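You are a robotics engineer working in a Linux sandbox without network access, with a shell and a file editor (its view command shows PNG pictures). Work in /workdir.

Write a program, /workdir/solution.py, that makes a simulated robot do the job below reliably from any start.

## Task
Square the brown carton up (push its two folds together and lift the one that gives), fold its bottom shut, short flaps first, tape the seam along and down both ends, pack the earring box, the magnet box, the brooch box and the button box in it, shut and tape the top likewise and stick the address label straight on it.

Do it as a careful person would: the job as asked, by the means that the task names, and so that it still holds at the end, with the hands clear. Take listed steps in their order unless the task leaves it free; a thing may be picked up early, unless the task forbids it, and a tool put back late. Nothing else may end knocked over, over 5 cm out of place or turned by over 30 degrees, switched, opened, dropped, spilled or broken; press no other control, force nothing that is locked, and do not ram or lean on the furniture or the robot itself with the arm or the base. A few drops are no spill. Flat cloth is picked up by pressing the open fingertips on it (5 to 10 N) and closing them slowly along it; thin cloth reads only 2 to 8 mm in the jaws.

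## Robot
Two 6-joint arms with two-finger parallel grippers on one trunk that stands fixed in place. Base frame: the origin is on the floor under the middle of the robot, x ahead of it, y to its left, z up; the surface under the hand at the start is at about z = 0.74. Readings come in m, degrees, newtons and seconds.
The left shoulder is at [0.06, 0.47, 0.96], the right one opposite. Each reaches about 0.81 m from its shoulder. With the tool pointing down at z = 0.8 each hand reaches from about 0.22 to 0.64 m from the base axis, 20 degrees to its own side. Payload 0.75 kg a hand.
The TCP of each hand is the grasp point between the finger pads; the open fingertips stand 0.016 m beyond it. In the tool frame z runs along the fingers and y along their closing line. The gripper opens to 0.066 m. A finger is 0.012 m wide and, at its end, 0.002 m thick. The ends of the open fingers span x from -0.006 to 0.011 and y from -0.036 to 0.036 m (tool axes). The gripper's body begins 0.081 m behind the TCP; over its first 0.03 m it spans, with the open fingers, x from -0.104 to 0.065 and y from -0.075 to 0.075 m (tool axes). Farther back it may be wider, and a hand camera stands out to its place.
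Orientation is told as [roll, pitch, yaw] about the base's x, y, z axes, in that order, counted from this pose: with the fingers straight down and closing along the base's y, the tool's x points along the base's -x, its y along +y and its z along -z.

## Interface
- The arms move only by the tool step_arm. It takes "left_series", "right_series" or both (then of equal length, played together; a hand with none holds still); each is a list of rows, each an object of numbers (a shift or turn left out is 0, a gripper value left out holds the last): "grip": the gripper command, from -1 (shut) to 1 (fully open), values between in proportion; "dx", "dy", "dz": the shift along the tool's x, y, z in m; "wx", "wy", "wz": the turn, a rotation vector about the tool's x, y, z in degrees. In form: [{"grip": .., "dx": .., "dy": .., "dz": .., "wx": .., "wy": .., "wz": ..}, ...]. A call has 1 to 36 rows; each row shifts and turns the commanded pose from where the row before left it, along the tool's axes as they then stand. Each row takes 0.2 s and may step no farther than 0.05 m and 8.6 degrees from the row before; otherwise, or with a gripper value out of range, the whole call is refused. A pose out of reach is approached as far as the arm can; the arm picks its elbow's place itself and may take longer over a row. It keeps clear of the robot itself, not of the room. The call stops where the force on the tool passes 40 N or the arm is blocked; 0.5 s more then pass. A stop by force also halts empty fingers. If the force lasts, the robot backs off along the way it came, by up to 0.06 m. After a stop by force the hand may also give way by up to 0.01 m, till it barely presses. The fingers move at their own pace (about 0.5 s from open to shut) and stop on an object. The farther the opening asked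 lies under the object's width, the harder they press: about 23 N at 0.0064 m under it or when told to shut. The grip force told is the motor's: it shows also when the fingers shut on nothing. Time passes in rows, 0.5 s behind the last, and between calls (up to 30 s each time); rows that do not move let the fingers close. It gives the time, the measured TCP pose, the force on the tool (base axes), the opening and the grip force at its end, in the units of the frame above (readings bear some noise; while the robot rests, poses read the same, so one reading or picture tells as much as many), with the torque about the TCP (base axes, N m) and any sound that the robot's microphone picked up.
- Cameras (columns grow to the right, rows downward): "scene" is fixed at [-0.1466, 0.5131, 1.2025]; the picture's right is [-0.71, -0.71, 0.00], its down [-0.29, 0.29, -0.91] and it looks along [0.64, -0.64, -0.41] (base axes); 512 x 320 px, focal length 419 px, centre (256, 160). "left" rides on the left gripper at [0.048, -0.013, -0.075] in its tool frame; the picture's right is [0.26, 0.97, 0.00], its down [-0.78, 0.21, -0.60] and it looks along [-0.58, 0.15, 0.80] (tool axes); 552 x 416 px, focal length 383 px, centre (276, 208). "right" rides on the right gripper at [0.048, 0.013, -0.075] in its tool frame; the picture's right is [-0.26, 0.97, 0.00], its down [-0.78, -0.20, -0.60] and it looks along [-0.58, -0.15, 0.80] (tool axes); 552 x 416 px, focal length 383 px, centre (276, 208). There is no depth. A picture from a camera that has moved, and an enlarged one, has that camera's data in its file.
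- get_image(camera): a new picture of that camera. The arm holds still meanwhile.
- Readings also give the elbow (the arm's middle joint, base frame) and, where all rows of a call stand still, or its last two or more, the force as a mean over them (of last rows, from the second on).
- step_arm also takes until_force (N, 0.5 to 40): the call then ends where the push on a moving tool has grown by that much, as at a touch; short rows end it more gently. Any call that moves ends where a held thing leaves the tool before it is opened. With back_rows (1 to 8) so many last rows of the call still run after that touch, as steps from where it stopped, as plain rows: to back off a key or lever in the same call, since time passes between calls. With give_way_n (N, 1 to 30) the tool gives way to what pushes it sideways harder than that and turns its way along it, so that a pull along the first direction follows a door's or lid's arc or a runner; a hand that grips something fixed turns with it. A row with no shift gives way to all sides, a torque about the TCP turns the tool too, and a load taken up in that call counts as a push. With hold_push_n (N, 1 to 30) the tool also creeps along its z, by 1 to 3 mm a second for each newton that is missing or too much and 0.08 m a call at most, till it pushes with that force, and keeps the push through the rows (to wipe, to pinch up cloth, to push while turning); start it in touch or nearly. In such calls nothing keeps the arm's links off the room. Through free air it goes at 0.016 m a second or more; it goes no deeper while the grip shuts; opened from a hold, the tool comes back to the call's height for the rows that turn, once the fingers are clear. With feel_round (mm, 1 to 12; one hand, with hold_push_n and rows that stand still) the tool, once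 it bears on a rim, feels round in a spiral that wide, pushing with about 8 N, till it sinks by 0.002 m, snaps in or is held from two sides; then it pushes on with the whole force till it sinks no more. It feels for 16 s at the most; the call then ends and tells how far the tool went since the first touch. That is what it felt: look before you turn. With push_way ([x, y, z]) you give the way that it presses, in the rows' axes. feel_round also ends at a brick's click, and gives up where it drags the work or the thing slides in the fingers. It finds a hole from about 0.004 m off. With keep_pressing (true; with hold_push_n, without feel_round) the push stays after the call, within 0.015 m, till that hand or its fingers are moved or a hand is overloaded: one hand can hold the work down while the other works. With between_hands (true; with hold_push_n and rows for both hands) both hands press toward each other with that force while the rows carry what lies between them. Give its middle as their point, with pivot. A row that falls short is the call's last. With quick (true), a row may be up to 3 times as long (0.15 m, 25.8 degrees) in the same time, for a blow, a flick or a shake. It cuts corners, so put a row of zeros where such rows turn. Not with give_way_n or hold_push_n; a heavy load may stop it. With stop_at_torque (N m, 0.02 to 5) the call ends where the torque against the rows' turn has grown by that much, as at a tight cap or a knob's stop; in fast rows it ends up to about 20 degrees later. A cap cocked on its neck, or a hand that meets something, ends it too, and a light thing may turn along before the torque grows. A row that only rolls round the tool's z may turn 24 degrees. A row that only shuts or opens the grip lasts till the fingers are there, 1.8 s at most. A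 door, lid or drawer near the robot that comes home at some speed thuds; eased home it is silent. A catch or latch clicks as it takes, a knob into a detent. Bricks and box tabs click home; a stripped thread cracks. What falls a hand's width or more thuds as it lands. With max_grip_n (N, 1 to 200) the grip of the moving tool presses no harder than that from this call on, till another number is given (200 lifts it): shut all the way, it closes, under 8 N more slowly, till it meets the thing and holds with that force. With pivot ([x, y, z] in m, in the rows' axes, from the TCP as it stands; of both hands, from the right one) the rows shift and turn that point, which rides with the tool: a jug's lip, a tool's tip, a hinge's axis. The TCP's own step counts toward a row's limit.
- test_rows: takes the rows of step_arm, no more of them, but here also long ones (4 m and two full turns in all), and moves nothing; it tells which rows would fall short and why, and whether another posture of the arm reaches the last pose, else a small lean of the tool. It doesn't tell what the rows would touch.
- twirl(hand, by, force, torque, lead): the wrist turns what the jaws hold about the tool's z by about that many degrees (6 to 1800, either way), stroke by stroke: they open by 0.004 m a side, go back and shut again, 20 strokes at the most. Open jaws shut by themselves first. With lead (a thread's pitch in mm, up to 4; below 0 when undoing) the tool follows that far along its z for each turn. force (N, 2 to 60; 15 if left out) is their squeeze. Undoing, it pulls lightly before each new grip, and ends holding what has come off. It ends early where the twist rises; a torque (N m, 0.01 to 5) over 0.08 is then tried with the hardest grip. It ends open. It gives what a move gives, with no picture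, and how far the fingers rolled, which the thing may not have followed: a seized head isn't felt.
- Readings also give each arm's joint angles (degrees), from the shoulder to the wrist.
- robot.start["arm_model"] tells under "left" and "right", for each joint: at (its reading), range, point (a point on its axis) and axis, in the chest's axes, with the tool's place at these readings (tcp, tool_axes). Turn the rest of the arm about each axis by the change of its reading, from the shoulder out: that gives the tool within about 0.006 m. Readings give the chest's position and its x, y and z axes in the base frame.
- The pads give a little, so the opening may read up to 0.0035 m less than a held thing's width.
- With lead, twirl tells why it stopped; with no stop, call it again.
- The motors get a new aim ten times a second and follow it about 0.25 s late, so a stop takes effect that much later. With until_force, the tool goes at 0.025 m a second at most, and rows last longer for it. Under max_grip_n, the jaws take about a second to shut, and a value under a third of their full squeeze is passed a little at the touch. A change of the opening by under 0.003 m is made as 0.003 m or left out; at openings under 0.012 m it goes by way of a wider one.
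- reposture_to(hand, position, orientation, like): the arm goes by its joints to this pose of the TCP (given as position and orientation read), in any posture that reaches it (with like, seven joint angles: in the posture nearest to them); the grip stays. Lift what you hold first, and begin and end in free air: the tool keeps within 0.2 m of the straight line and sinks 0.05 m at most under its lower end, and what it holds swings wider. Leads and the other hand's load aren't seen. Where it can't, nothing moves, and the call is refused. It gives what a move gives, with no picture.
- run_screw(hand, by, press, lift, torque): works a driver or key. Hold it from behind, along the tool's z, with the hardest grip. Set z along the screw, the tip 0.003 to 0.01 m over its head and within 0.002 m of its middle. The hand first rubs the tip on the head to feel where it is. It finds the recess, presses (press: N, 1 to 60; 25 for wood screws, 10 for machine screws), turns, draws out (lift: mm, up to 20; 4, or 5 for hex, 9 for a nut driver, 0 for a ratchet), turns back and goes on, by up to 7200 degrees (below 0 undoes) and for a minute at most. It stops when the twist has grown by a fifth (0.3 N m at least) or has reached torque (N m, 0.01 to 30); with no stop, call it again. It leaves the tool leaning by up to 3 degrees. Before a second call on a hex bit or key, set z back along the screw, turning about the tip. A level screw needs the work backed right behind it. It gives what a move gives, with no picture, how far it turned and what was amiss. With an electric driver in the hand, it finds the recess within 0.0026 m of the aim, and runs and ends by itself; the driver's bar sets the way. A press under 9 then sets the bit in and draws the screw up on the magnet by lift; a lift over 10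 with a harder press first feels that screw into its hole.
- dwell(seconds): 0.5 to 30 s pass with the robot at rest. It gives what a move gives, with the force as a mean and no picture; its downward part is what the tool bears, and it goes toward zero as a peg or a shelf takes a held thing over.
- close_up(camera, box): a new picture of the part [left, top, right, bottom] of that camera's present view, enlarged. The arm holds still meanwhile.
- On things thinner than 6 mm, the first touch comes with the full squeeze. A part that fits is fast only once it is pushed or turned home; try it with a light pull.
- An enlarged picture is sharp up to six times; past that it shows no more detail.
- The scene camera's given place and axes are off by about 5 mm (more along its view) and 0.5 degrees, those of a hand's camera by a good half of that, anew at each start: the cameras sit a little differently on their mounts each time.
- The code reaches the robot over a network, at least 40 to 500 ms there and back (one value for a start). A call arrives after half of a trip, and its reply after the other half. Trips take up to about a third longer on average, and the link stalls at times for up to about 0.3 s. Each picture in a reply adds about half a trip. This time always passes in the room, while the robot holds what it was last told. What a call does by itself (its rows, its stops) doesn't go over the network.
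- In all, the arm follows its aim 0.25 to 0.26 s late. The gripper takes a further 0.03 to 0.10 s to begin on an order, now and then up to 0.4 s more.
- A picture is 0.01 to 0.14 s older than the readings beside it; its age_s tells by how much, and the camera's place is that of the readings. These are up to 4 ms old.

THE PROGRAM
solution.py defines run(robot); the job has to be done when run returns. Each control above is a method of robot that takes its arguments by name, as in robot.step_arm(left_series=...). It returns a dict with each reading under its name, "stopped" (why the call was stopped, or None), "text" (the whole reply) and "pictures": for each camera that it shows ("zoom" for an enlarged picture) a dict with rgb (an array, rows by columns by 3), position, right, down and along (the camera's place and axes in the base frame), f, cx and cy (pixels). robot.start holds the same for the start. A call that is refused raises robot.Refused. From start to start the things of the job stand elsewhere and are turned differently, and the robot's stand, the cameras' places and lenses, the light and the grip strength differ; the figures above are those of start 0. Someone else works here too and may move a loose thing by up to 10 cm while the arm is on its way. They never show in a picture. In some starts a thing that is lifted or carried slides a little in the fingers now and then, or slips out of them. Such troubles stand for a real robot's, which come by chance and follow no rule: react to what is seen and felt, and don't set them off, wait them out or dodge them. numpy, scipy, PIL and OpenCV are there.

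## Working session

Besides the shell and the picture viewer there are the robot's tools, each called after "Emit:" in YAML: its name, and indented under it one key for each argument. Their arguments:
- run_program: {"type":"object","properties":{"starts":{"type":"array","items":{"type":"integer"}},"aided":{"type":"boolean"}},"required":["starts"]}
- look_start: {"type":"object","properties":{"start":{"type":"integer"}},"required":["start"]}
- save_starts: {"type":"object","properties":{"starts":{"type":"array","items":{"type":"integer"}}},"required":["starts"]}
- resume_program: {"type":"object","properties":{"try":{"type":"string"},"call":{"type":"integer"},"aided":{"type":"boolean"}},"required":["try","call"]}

Start 0 reads:
clock: 0.0
left_position: [0.3225, 0.1468, 1.0449]
left_orientation: [0.6, 0.4, -0.1]
left_force: [-0.4, -0.1, -0.4]
left_torque: [-0.03, 0.0, -0.01]
left_finger_gap: 0.066
left_finger_force: 0.0
left_joint angles: [50.9, 11.7, 0.0, 77.7, 0.0, 91.4, 50.8]
left_elbow: [0.1352, 0.377, 1.2421]
right_position: [0.3736, -0.1879, 1.0254]
right_orientation: [-0.5, 0.5, 0.1]
right_force: [0.5, -0.1, 0.0]
right_torque: [0.05, 0.0, 0.01]
right_finger_gap: 0.066
right_finger_force: 0.0
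right_joint angles: [42.0, 12.8, 0.0, 79.9, 0.0, 88.1, 41.8]
right_elbow: [0.153, -0.3869, 1.239]
chest position: [-0.0001, 0.0, 0.9599]
chest axes: [[1.0, 0.0004, 0.0], [-0.0004, 1.0, 0.0], [0.0, 0.0, 1.0]]
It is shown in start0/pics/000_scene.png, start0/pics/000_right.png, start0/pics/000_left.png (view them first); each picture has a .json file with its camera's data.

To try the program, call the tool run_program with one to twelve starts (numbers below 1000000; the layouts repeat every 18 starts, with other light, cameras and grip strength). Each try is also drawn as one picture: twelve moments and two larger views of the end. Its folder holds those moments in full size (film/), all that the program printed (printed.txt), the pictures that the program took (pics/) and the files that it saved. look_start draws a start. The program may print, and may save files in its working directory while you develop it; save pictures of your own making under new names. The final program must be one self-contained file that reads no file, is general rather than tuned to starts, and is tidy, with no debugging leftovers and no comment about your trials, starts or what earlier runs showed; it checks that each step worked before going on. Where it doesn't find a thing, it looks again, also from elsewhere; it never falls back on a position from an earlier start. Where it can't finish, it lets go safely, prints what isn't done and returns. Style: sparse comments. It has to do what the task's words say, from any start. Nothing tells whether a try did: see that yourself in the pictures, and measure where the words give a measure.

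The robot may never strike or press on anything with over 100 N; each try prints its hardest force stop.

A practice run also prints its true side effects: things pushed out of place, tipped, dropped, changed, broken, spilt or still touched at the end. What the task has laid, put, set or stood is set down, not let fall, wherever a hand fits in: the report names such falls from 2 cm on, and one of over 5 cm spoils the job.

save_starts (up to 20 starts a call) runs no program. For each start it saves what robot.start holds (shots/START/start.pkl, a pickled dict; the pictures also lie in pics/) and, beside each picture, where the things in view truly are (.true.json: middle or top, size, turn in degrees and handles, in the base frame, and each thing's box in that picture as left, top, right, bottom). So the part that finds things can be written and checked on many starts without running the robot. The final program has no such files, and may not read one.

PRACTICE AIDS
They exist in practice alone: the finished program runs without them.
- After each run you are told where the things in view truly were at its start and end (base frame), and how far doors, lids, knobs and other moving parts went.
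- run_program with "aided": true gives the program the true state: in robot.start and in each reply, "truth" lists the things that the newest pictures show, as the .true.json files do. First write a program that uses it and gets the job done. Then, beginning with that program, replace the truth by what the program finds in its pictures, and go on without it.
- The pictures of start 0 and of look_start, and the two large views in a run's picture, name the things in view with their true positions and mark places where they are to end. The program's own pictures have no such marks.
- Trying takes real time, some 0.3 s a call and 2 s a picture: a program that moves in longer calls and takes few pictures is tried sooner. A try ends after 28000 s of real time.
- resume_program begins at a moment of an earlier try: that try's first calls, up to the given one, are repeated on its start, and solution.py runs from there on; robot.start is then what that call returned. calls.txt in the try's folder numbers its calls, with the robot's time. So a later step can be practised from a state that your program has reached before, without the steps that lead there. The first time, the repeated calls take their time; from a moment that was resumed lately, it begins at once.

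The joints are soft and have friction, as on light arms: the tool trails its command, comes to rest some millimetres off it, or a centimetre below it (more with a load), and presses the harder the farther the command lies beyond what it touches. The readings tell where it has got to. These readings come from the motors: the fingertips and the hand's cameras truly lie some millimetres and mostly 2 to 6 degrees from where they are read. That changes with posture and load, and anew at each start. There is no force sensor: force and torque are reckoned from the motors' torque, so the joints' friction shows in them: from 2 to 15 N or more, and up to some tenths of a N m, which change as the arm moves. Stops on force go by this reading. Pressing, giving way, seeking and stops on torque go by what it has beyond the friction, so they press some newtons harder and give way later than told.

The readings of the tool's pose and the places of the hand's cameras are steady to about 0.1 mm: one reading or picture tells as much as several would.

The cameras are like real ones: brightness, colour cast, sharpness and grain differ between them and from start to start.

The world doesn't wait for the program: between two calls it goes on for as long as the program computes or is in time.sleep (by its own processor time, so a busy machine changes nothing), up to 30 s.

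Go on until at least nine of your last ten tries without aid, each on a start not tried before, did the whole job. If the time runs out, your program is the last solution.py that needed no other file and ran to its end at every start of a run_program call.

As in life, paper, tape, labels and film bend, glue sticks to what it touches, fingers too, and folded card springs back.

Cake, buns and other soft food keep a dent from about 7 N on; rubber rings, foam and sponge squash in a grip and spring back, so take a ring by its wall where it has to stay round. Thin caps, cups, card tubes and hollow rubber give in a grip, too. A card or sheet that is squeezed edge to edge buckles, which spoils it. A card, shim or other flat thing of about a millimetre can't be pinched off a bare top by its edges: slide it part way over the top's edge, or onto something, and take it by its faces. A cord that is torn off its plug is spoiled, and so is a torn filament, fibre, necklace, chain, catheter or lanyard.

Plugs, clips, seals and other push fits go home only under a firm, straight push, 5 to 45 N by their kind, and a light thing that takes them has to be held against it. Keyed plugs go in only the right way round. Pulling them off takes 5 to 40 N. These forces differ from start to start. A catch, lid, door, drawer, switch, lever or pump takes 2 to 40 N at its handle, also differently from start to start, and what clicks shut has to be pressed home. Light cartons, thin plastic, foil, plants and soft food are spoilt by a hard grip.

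```bash
cd /workdir; ls -laR . | head -50; cat start0/pics/*.json; nproc; free -g; python3 -V
```

```text
.:
total 16
drwxr-xr-x  4 agent agent 4096 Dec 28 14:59 .
drwxr-xr-x 22 root  root  4096 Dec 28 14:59 ..
drwxr-xr-x  2 agent agent 4096 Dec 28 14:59 pics
drwxr-xr-x  3 agent agent 4096 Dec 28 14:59 start0

./pics:
total 8
drwxr-xr-x 2 agent agent 4096 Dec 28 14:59 .
drwxr-xr-x 4 agent agent 4096 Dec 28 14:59 ..

./start0:
total 12
drwxr-xr-x 3 agent agent 4096 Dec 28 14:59 .
drwxr-xr-x 4 agent agent 4096 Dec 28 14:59 ..
drwxr-xr-x 2 agent agent 4096 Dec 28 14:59 pics

./start0/pics:
total 900
drwxr-xr-x 2 agent agent   4096 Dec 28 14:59 .
drwxr-xr-x 3 agent agent   4096 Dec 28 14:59 ..
-rw-r--r-- 1 agent agent    196 Jan  1  1970 000_left.json
-rw-r--r-- 1 agent agent 307124 Jan  1  1970 000_left.png
-rw-r--r-- 1 agent agent    196 Jan  1  1970 000_right.json
-rw-r--r-- 1 agent agent 351743 Jan  1  1970 000_right.png
-rw-r--r-- 1 agent agent    200 Jan  1  1970 000_scene.json
-rw-r--r-- 1 agent agent 240344 Jan  1  1970 000_scene.png
{"position": [0.2746, 0.1332, 1.1192], "right": [-0.2538, 0.9671, 0.014], "down": [0.7798, 0.1961, 0.5944], "along": [0.5721, 0.1618, -0.804], "f": 383.2, "cx": 276.0, "cy": 208.0, "age_s": 0.034}{"position": [0.326, -0.1747, 1.1001], "right": [0.2546, 0.967, -0.0088], "down": [0.7804, -0.2, 0.5923], "along": [0.5711, -0.1576, -0.8056], "f": 383.2, "cx": 276.0, "cy": 208.0, "age_s": 0.026}{"position": [-0.1466, 0.5131, 1.2025], "right": [-0.7078, -0.7064, 0.0], "down": [-0.2919, 0.2926, -0.9106], "along": [0.6432, -0.6446, -0.4133], "f": 418.9, "cx": 256.0, "cy": 160.0, "age_s": 0.041}2
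               total        used        free      shared  buff/cache   available
Mem:               3           0           3           0           0           3
Swap:              0           0           0
Python 3.13.15
```

View /workdir/start0/pics/000_scene.png

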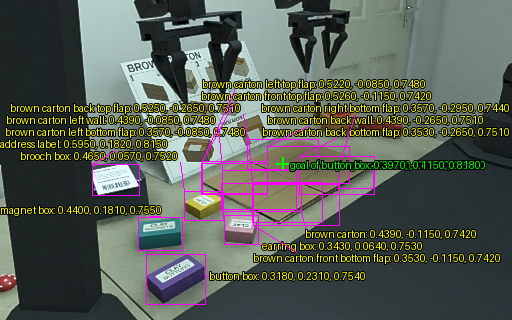

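View /workdir/start0/pics/000_left.png

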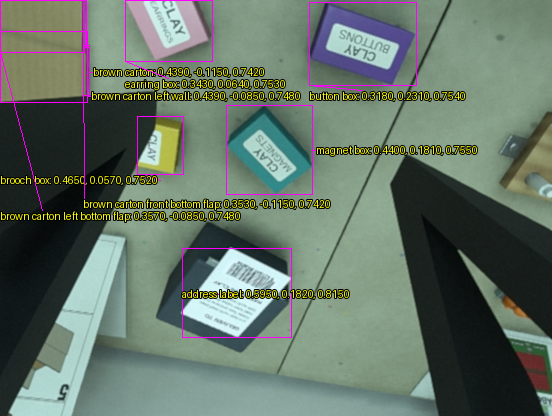

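View /workdir/start0/pics/000_right.png

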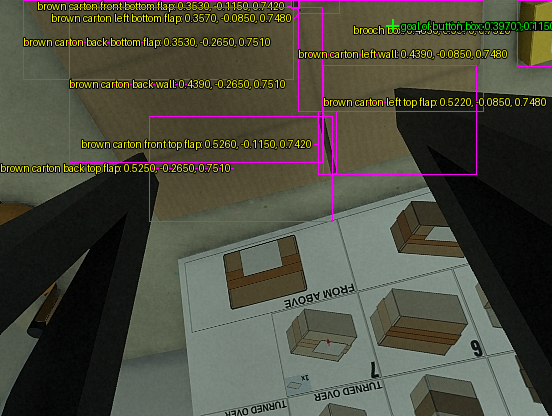

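Emit:
save_starts:
  starts: [0,1,2,3,4,5,6,7,8,9,10,11,12,13,14,15,16,17]

```text
shots/0: start.pkl, pics/000_scene.true.json, pics/000_right.true.json, pics/000_left.true.json
shots/1: start.pkl, pics/000_scene.true.json, pics/000_right.true.json, pics/000_left.true.json
shots/2: start.pkl, pics/000_scene.true.json, pics/000_right.true.json, pics/000_left.true.json
shots/3: start.pkl, pics/000_scene.true.json, pics/000_right.true.json, pics/000_left.true.json
shots/4: start.pkl, pics/000_scene.true.json, pics/000_right.true.json, pics/000_left.true.json
shots/5: start.pkl, pics/000_scene.true.json, pics/000_right.true.json, pics/000_left.true.json
shots/6: start.pkl, pics/000_scene.true.json, pics/000_right.true.json, pics/000_left.true.json
shots/7: start.pkl, pics/000_scene.true.json, pics/000_right.true.json, pics/000_left.true.json
shots/8: start.pkl, pics/000_scene.true.json, pics/000_right.true.json, pics/000_left.true.json
shots/9: start.pkl, pics/000_scene.true.json, pics/000_right.true.json, pics/000_left.true.json
shots/10: start.pkl, pics/000_scene.true.json, pics/000_right.true.json, pics/000_left.true.json
shots/11: start.pkl, pics/000_scene.true.json, pics/000_right.true.json, pics/000_left.true.json
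shots/12: start.pkl, pics/000_scene.true.json, pics/000_right.true.json, pics/000_left.true.json
shots/13: start.pkl, pics/000_scene.true.json, pics/000_right.true.json, pics/000_left.true.json
shots/14: start.pkl, pics/000_scene.true.json, pics/000_right.true.json, pics/000_left.true.json
shots/15: start.pkl, pics/000_scene.true.json, pics/000_right.true.json, pics/000_left.true.json
shots/16: start.pkl, pics/000_scene.true.json, pics/000_right.true.json, pics/000_left.true.json
shots/17: start.pkl, pics/000_scene.true.json, pics/000_right.true.json, pics/000_left.true.json
```

Emit:
look_start:
  start: 1

```text
clock: 0.0
left_position: [0.3316, 0.2548, 1.0598]
left_orientation: [0.4, 0.5, 0.1]
left_force: [-0.5, -0.6, 0.4]
left_torque: [-0.06, -0.01, -0.05]
left_finger_gap: 0.0659
left_finger_force: 0.1
left_joint angles: [38.4, -2.0, 0.0, 92.4, 0.0, 90.2, 38.4]
left_elbow: [0.0979, 0.4391, 1.2621]
right_position: [0.349, -0.0575, 1.0082]
right_orientation: [-0.6, 0.5, 0.1]
right_force: [1.3, 1.2, 0.5]
right_torque: [0.0, 0.01, 0.0]
right_finger_gap: 0.0659
right_finger_force: 0.1
right_joint angles: [55.0, 31.4, 0.0, 54.2, 0.0, 95.2, 54.8]
right_elbow: [0.1789, -0.3, 1.1849]
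chest position: [-0.0, -0.0, 0.9599]
chest axes: [[1.0, 0.0004, 0.0], [-0.0004, 1.0, 0.0], [0.0, 0.0, 1.0]]
pictures: runs/002_start1/pics/000_scene.png, runs/002_start1/pics/000_right.png, runs/002_start1/pics/000_left.png
```

```bash
cd /workdir; ls shots/0 shots/0/pics; cat shots/0/pics/000_scene.true.json; echo; cat shots/0/pics/000_left.true.json; echo;  python3 -c "
import pickle
d=pickle.load(open('shots/0/start.pkl','rb'))
for k,v in d.items():
    if k=='pictures':
        for c,p in v.items(): print(c,{a:(b if a!='rgb' else b.shape) for a,b in p.items()})
    else: print(k,':',v)
"
```

```text
shots/0:
pics
start.pkl

shots/0/pics:
000_left.json
000_left.png
000_left.true.json
000_right.json
000_right.png
000_right.true.json
000_scene.json
000_scene.png
000_scene.true.json
{"time_s": 0.0, "things": [{"name": "brown carton", "centre": [0.439, -0.115, 0.742], "size": [0.21, 0.096, 0.004], "yaw": -90.0, "tilt": 0, "foot_top_z": [0.74, 0.743], "box": [221, 183, 301, 211]}, {"name": "earring box", "centre": [0.343, 0.064, 0.753], "size": [0.052, 0.052, 0.026], "yaw": 35.0, "tilt": 0, "foot_top_z": [0.74, 0.766], "box": [224, 215, 258, 244]}, {"name": "brown carton inside", "top": [0.397, -0.115, 0.818], "size": [0.198, 0.138], "yaw": -90.0}, {"name": "magnet box", "centre": [0.44, 0.181, 0.755], "size": [0.075, 0.05, 0.03], "yaw": -123.0, "tilt": 0, "foot_top_z": [0.74, 0.77], "box": [138, 217, 182, 250]}, {"name": "brooch box", "centre": [0.465, 0.057, 0.752], "size": [0.05, 0.062, 0.024], "yaw": 2.0, "tilt": 0, "foot_top_z": [0.74, 0.764], "box": [184, 191, 223, 220]}, {"name": "button box", "centre": [0.318, 0.231, 0.754], "size": [0.08, 0.045, 0.028], "yaw": -91.0, "tilt": 0, "foot_top_z": [0.74, 0.768], "box": [146, 254, 205, 304]}, {"name": "address label",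 "centre": [0.595, 0.182, 0.815], "size": [0.076, 0.114, 0.0], "yaw": -108.0, "tilt": 0, "foot_top_z": [0.814, 0.816], "box": [92, 164, 139, 195]}, {"name": "brown carton back bottom flap", "centre": [0.353, -0.265, 0.751], "handles": [[0.323, -0.299, 0.751]], "moves": "turns", "axis": [0.0, -1.0, 0.0], "pivot": [0.391, -0.265, 0.751], "now": 0.0, "shut_open": [90.0, 0.0], "box": [299, 156, 374, 194]}, {"name": "brown carton front bottom flap", "centre": [0.353, -0.115, 0.742], "handles": [[0.323, -0.081, 0.742]], "moves": "turns", "axis": [0.0, 1.0, 0.0], "pivot": [0.391, -0.115, 0.742], "now": 0.0, "shut_open": [90.0, 0.0], "box": [253, 184, 339, 225]}, {"name": "brown carton left bottom flap", "centre": [0.357, -0.085, 0.748], "handles": [[0.327, -0.109, 0.749]], "moves": "turns", "axis": [0.0, -1.0, 0.03], "pivot": [0.395, -0.085, 0.748], "now": 0.0, "shut_open": [90.0, 0.0], "box": [252, 182, 322, 222]}, {"name": "brown carton back wall", "centre": [0.439, -0.265, 0.751], "moves": "turns", "axis": [-1.0, 0.0, 0.0], "pivot": [0.439, -0.37, 0.749], "now": 178.0, "shut_open": [90.0, 0.0], "box": [267, 146, 349, 183]}, {"name": "brown carton left wall", "centre": [0.439, -0.085, 0.748], "moves": "turns", "axis": [-1.0, 0.0, 0.0], "pivot": [0.439, -0.16, 0.749], "now": 2.0, "shut_open": [90.0, 0.0], "box": [222, 170, 296, 209]}, {"name": "brown carton right bottom flap", "centre": [0.357, -0.295, 0.744], "handles": [[0.327, -0.271, 0.744]], "moves": "turns", "axis": [0.0, 1.0, -0.03], "pivot": [0.395, -0.295, 0.744], "now": -0.0, "shut_open": [90.0, 0.0], "box": [338, 166, 373, 188]}, {"name": "brown carton back top flap", "centre": [0.525, -0.265, 0.751], "handles": [[0.555, -0.265, 0.751]], "moves": "turns", "axis": [0.0, 1.0, 0.0], "pivot": [0.487, -0.265, 0.751], "now":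 0.0, "shut_open": [90.0, 0.0], "box": [247, 139, 318, 169]}, {"name": "brown carton front top flap", "centre": [0.526, -0.115, 0.742], "handles": [[0.555, -0.115, 0.742]], "moves": "turns", "axis": [0.0, -1.0, 0.0], "pivot": [0.487, -0.115, 0.742], "now": 0.0, "shut_open": [90.0, 0.0], "box": [201, 163, 267, 194]}, {"name": "brown carton left top flap", "centre": [0.522, -0.085, 0.748], "handles": [[0.551, -0.085, 0.748]], "moves": "turns", "axis": [0.0, 1.0, -0.03], "pivot": [0.484, -0.085, 0.748], "now": 0.0, "shut_open": [90.0, 0.0], "box": [202, 161, 267, 193]}]}
{"time_s": 0.0, "things": [{"name": "brown carton", "centre": [0.439, -0.115, 0.742], "size": [0.21, 0.096, 0.004], "yaw": -90.0, "tilt": 0, "foot_top_z": [0.74, 0.743], "box": [83, 45, 89, 95]}, {"name": "earring box", "centre": [0.343, 0.064, 0.753], "size": [0.052, 0.052, 0.026], "yaw": 35.0, "tilt": 0, "foot_top_z": [0.74, 0.766], "box": [125, 0, 212, 61]}, {"name": "brown carton inside", "top": [0.397, -0.115, 0.818], "size": [0.198, 0.138], "yaw": -90.0}, {"name": "magnet box", "centre": [0.44, 0.181, 0.755], "size": [0.075, 0.05, 0.03], "yaw": -123.0, "tilt": 0, "foot_top_z": [0.74, 0.77], "box": [226, 105, 312, 194]}, {"name": "brooch box", "centre": [0.465, 0.057, 0.752], "size": [0.05, 0.062, 0.024], "yaw": 2.0, "tilt": 0, "foot_top_z": [0.74, 0.764], "box": [137, 116, 183, 174]}, {"name": "button box", "centre": [0.318, 0.231, 0.754], "size": [0.08, 0.045, 0.028], "yaw": -91.0, "tilt": 0, "foot_top_z": [0.74, 0.768], "box": [309, 2, 416, 85]}, {"name": "address label", "centre": [0.595, 0.182, 0.815], "size": [0.076, 0.114, 0.0], "yaw": -108.0, "tilt": 0, "foot_top_z": [0.814, 0.816], "box": [182, 248, 291, 337]}, {"name": "brown carton back bottom flap", "centre": [0.353, -0.265, 0.751], "handles":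 [[0.323, -0.299, 0.751]], "moves": "turns", "axis": [0.0, -1.0, 0.0], "pivot": [0.391, -0.265, 0.751], "now": 0.0, "shut_open": [90.0, 0.0]}, {"name": "brown carton front bottom flap", "centre": [0.353, -0.115, 0.742], "handles": [[0.323, -0.081, 0.742]], "moves": "turns", "axis": [0.0, 1.0, 0.0], "pivot": [0.391, -0.115, 0.742], "now": 0.0, "shut_open": [90.0, 0.0], "box": [83, 0, 86, 47]}, {"name": "brown carton left bottom flap", "centre": [0.357, -0.085, 0.748], "handles": [[0.327, -0.109, 0.749]], "moves": "turns", "axis": [0.0, -1.0, 0.03], "pivot": [0.395, -0.085, 0.748], "now": 0.0, "shut_open": [90.0, 0.0], "box": [0, 0, 84, 52]}, {"name": "brown carton back wall", "centre": [0.439, -0.265, 0.751], "moves": "turns", "axis": [-1.0, 0.0, 0.0], "pivot": [0.439, -0.37, 0.749], "now": 178.0, "shut_open": [90.0, 0.0]}, {"name": "brown carton left wall", "centre": [0.439, -0.085, 0.748], "moves": "turns", "axis": [-1.0, 0.0, 0.0], "pivot": [0.439, -0.16, 0.749], "now": 2.0, "shut_open": [90.0, 0.0], "box": [0, 31, 87, 102]}, {"name": "brown carton right bottom flap", "centre": [0.357, -0.295, 0.744], "handles": [[0.327, -0.271, 0.744]], "moves": "turns", "axis": [0.0, 1.0, -0.03], "pivot": [0.395, -0.295, 0.744], "now": -0.0, "shut_open": [90.0, 0.0]}, {"name": "brown carton back top flap", "centre": [0.525, -0.265, 0.751], "handles": [[0.555, -0.265, 0.751]], "moves": "turns", "axis": [0.0, 1.0, 0.0], "pivot": [0.487, -0.265, 0.751], "now": 0.0, "shut_open": [90.0, 0.0]}, {"name": "brown carton front top flap", "centre": [0.526, -0.115, 0.742], "handles": [[0.555, -0.115, 0.742]], "moves": "turns", "axis": [0.0, -1.0, 0.0], "pivot": [0.487, -0.115, 0.742], "now": 0.0, "shut_open": [90.0, 0.0]}, {"name": "brown carton left top flap", "centre": [0.522, -0.085, 0.748],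 "handles": [[0.551, -0.085, 0.748]], "moves": "turns", "axis": [0.0, 1.0, -0.03], "pivot": [0.484, -0.085, 0.748], "now": 0.0, "shut_open": [90.0, 0.0]}]}
stopped : None
text : clock: 0.0
left_position: [0.3225, 0.1468, 1.0449]
left_orientation: [0.6, 0.4, -0.1]
left_force: [-0.4, -0.1, -0.4]
left_torque: [-0.03, 0.0, -0.01]
left_finger_gap: 0.066
left_finger_force: 0.0
left_joint angles: [50.9, 11.7, 0.0, 77.7, 0.0, 91.4, 50.8]
left_elbow: [0.1352, 0.377, 1.2421]
right_position: [0.3736, -0.1879, 1.0254]
right_orientation: [-0.5, 0.5, 0.1]
right_force: [0.5, -0.1, 0.0]
right_torque: [0.05, 0.0, 0.01]
right_finger_gap: 0.066
right_finger_force: 0.0
right_joint angles: [42.0, 12.8, 0.0, 79.9, 0.0, 88.1, 41.8]
right_elbow: [0.153, -0.3869, 1.239]
chest position: [-0.0001, 0.0, 0.9599]
chest axes: [[1.0, 0.0004, 0.0], [-0.0004, 1.0, 0.0], [0.0, 0.0, 1.0]]
clock : 0.0
left_position : [0.3225, 0.1468, 1.0449]
left_orientation : [0.6, 0.4, -0.1]
left_force : [-0.4, -0.1, -0.4]
left_torque : [-0.03, 0.0, -0.01]
left_finger_gap : 0.066
left_finger_force : 0.0
left_joint angles : [50.9, 11.7, 0.0, 77.7, 0.0, 91.4, 50.8]
left_elbow : [0.1352, 0.377, 1.2421]
right_position : [0.3736, -0.1879, 1.0254]
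right_orientation : [-0.5, 0.5, 0.1]
right_force : [0.5, -0.1, 0.0]
right_torque : [0.05, 0.0, 0.01]
right_finger_gap : 0.066
right_finger_force : 0.0
right_joint angles : [42.0, 12.8, 0.0, 79.9, 0.0, 88.1, 41.8]
right_elbow : [0.153, -0.3869, 1.239]
chest position : [-0.0001, 0.0, 0.9599]
chest axes : [[1.0, 0.0004, 0.0], [-0.0004, 1.0, 0.0], [0.0, 0.0, 1.0]]
scene {'position': array([-0.1466,  0.5131,  1.2025]), 'right': array([-0.7078, -0.7064,  0.    ]), 'down': array([-0.2919,  0.2926, -0.9106]), 'along': array([ 0.6432, -0.6446, -0.4133]), 'f': 418.9, 'cx': 256.0, 'cy': 160.0, 'age_s': 0.041, 'rgb': (320, 512, 3)}
right {'position': array([ 0.326 , -0.1747,  1.1001]), 'right': array([ 0.2546,  0.967 , -0.0088]), 'down': array([ 0.7804, -0.2   ,  0.5923]), 'along': array([ 0.5711, -0.1576, -0.8056]), 'f': 383.2, 'cx': 276.0, 'cy': 208.0, 'age_s': 0.026, 'rgb': (416, 552, 3)}
left {'position': array([0.2746, 0.1332, 1.1192]), 'right': array([-0.2538,  0.9671,  0.014 ]), 'down': array([0.7798, 0.1961, 0.5944]), 'along': array([ 0.5721,  0.1618, -0.804 ]), 'f': 383.2, 'cx': 276.0, 'cy': 208.0, 'age_s': 0.034, 'rgb': (416, 552, 3)}
arm_model : {'left': {'at': [50.94, 11.74, 0.0, 77.68, -0.04, 91.36, 50.81], 'range': [[-175.0, 175.0], [-104.0, 70.0], [0.0, 0.0], [2.0, 178.0], [-175.0, 175.0], [-105.0, 126.0], [-175.0, 175.0]], 'point': [[0.06, 0.47, -0.0481], [0.06, 0.47, 0.0], [0.06, 0.47, 0.0], [0.1352, 0.3773, 0.2816], [0.2612, 0.222, 0.2836], [0.3242, 0.1444, 0.2846], [0.3234, 0.1455, 0.1799]], 'axis': [[0.0, 0.0, -1.0], [0.7765, 0.6301, 0.0], [0.0, 0.0, 0.0], [0.7765, 0.6301, 0.0], [-0.6301, 0.7765, -0.0101], [0.7765, 0.6301, 0.0007], [0.0081, -0.0111, 0.9999]], 'slides': [False, False, False, False, False, False, False], 'tcp': [0.3227, 0.1466, 0.0849], 'tool_axes':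 [[-1.0, 0.0015, 0.0074], [0.0016, 0.9999, 0.0111], [-0.0073, 0.0111, -0.9999]]}, 'right': {'at': [41.97, 12.82, 0.0, 79.87, -0.01, 88.07, 41.82], 'range': [[-175.0, 175.0], [-104.0, 70.0], [0.0, 0.0], [2.0, 178.0], [-175.0, 175.0], [-105.0, 126.0], [-175.0, 175.0]], 'point': [[0.06, -0.47, -0.048], [0.06, -0.47, 0.0], [0.06, -0.47, 0.0], [0.1527, -0.3867, 0.2793], [0.3012, -0.2531, 0.2699], [0.3755, -0.1863, 0.2652], [0.3745, -0.1872, 0.1605]], 'axis': [[0.0, 0.0, 1.0], [-0.6687, 0.7436, 0.0], [0.0, 0.0, 0.0], [-0.6687, 0.7436, 0.0], [0.7427, 0.6679, -0.0469], [-0.6687, 0.7435, -0.0003], [-0.0096, -0.009, -0.9999]], 'slides': [False, False, False, False, False, False, False], 'tcp': [0.3737, -0.1881, 0.0655], 'tool_axes': [[-1.0, -0.0017, 0.0088], [-0.0018, 1.0, -0.009], [-0.0088, -0.009, -0.9999]]}}
```

```bash
cd /workdir; mkdir -p tmp; python3 -c "
from PIL import Image
for j in range(3):
    W=Image.new('RGB',(512*2+512,320*2))
    for i in range(6):
        W.paste(Image.open(f'shots/{j*6+i}/pics/000_scene.png'),((i%3)*512,(i//3)*320))
    W.save(f'tmp/scenes{j}.png')
Image.open('shots/0/pics/000_scene.png').resize((1536,960),Image.LANCZOS).save('tmp/s0.png')
"; pip list 2>/dev/null
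```

```text
(no output)
```

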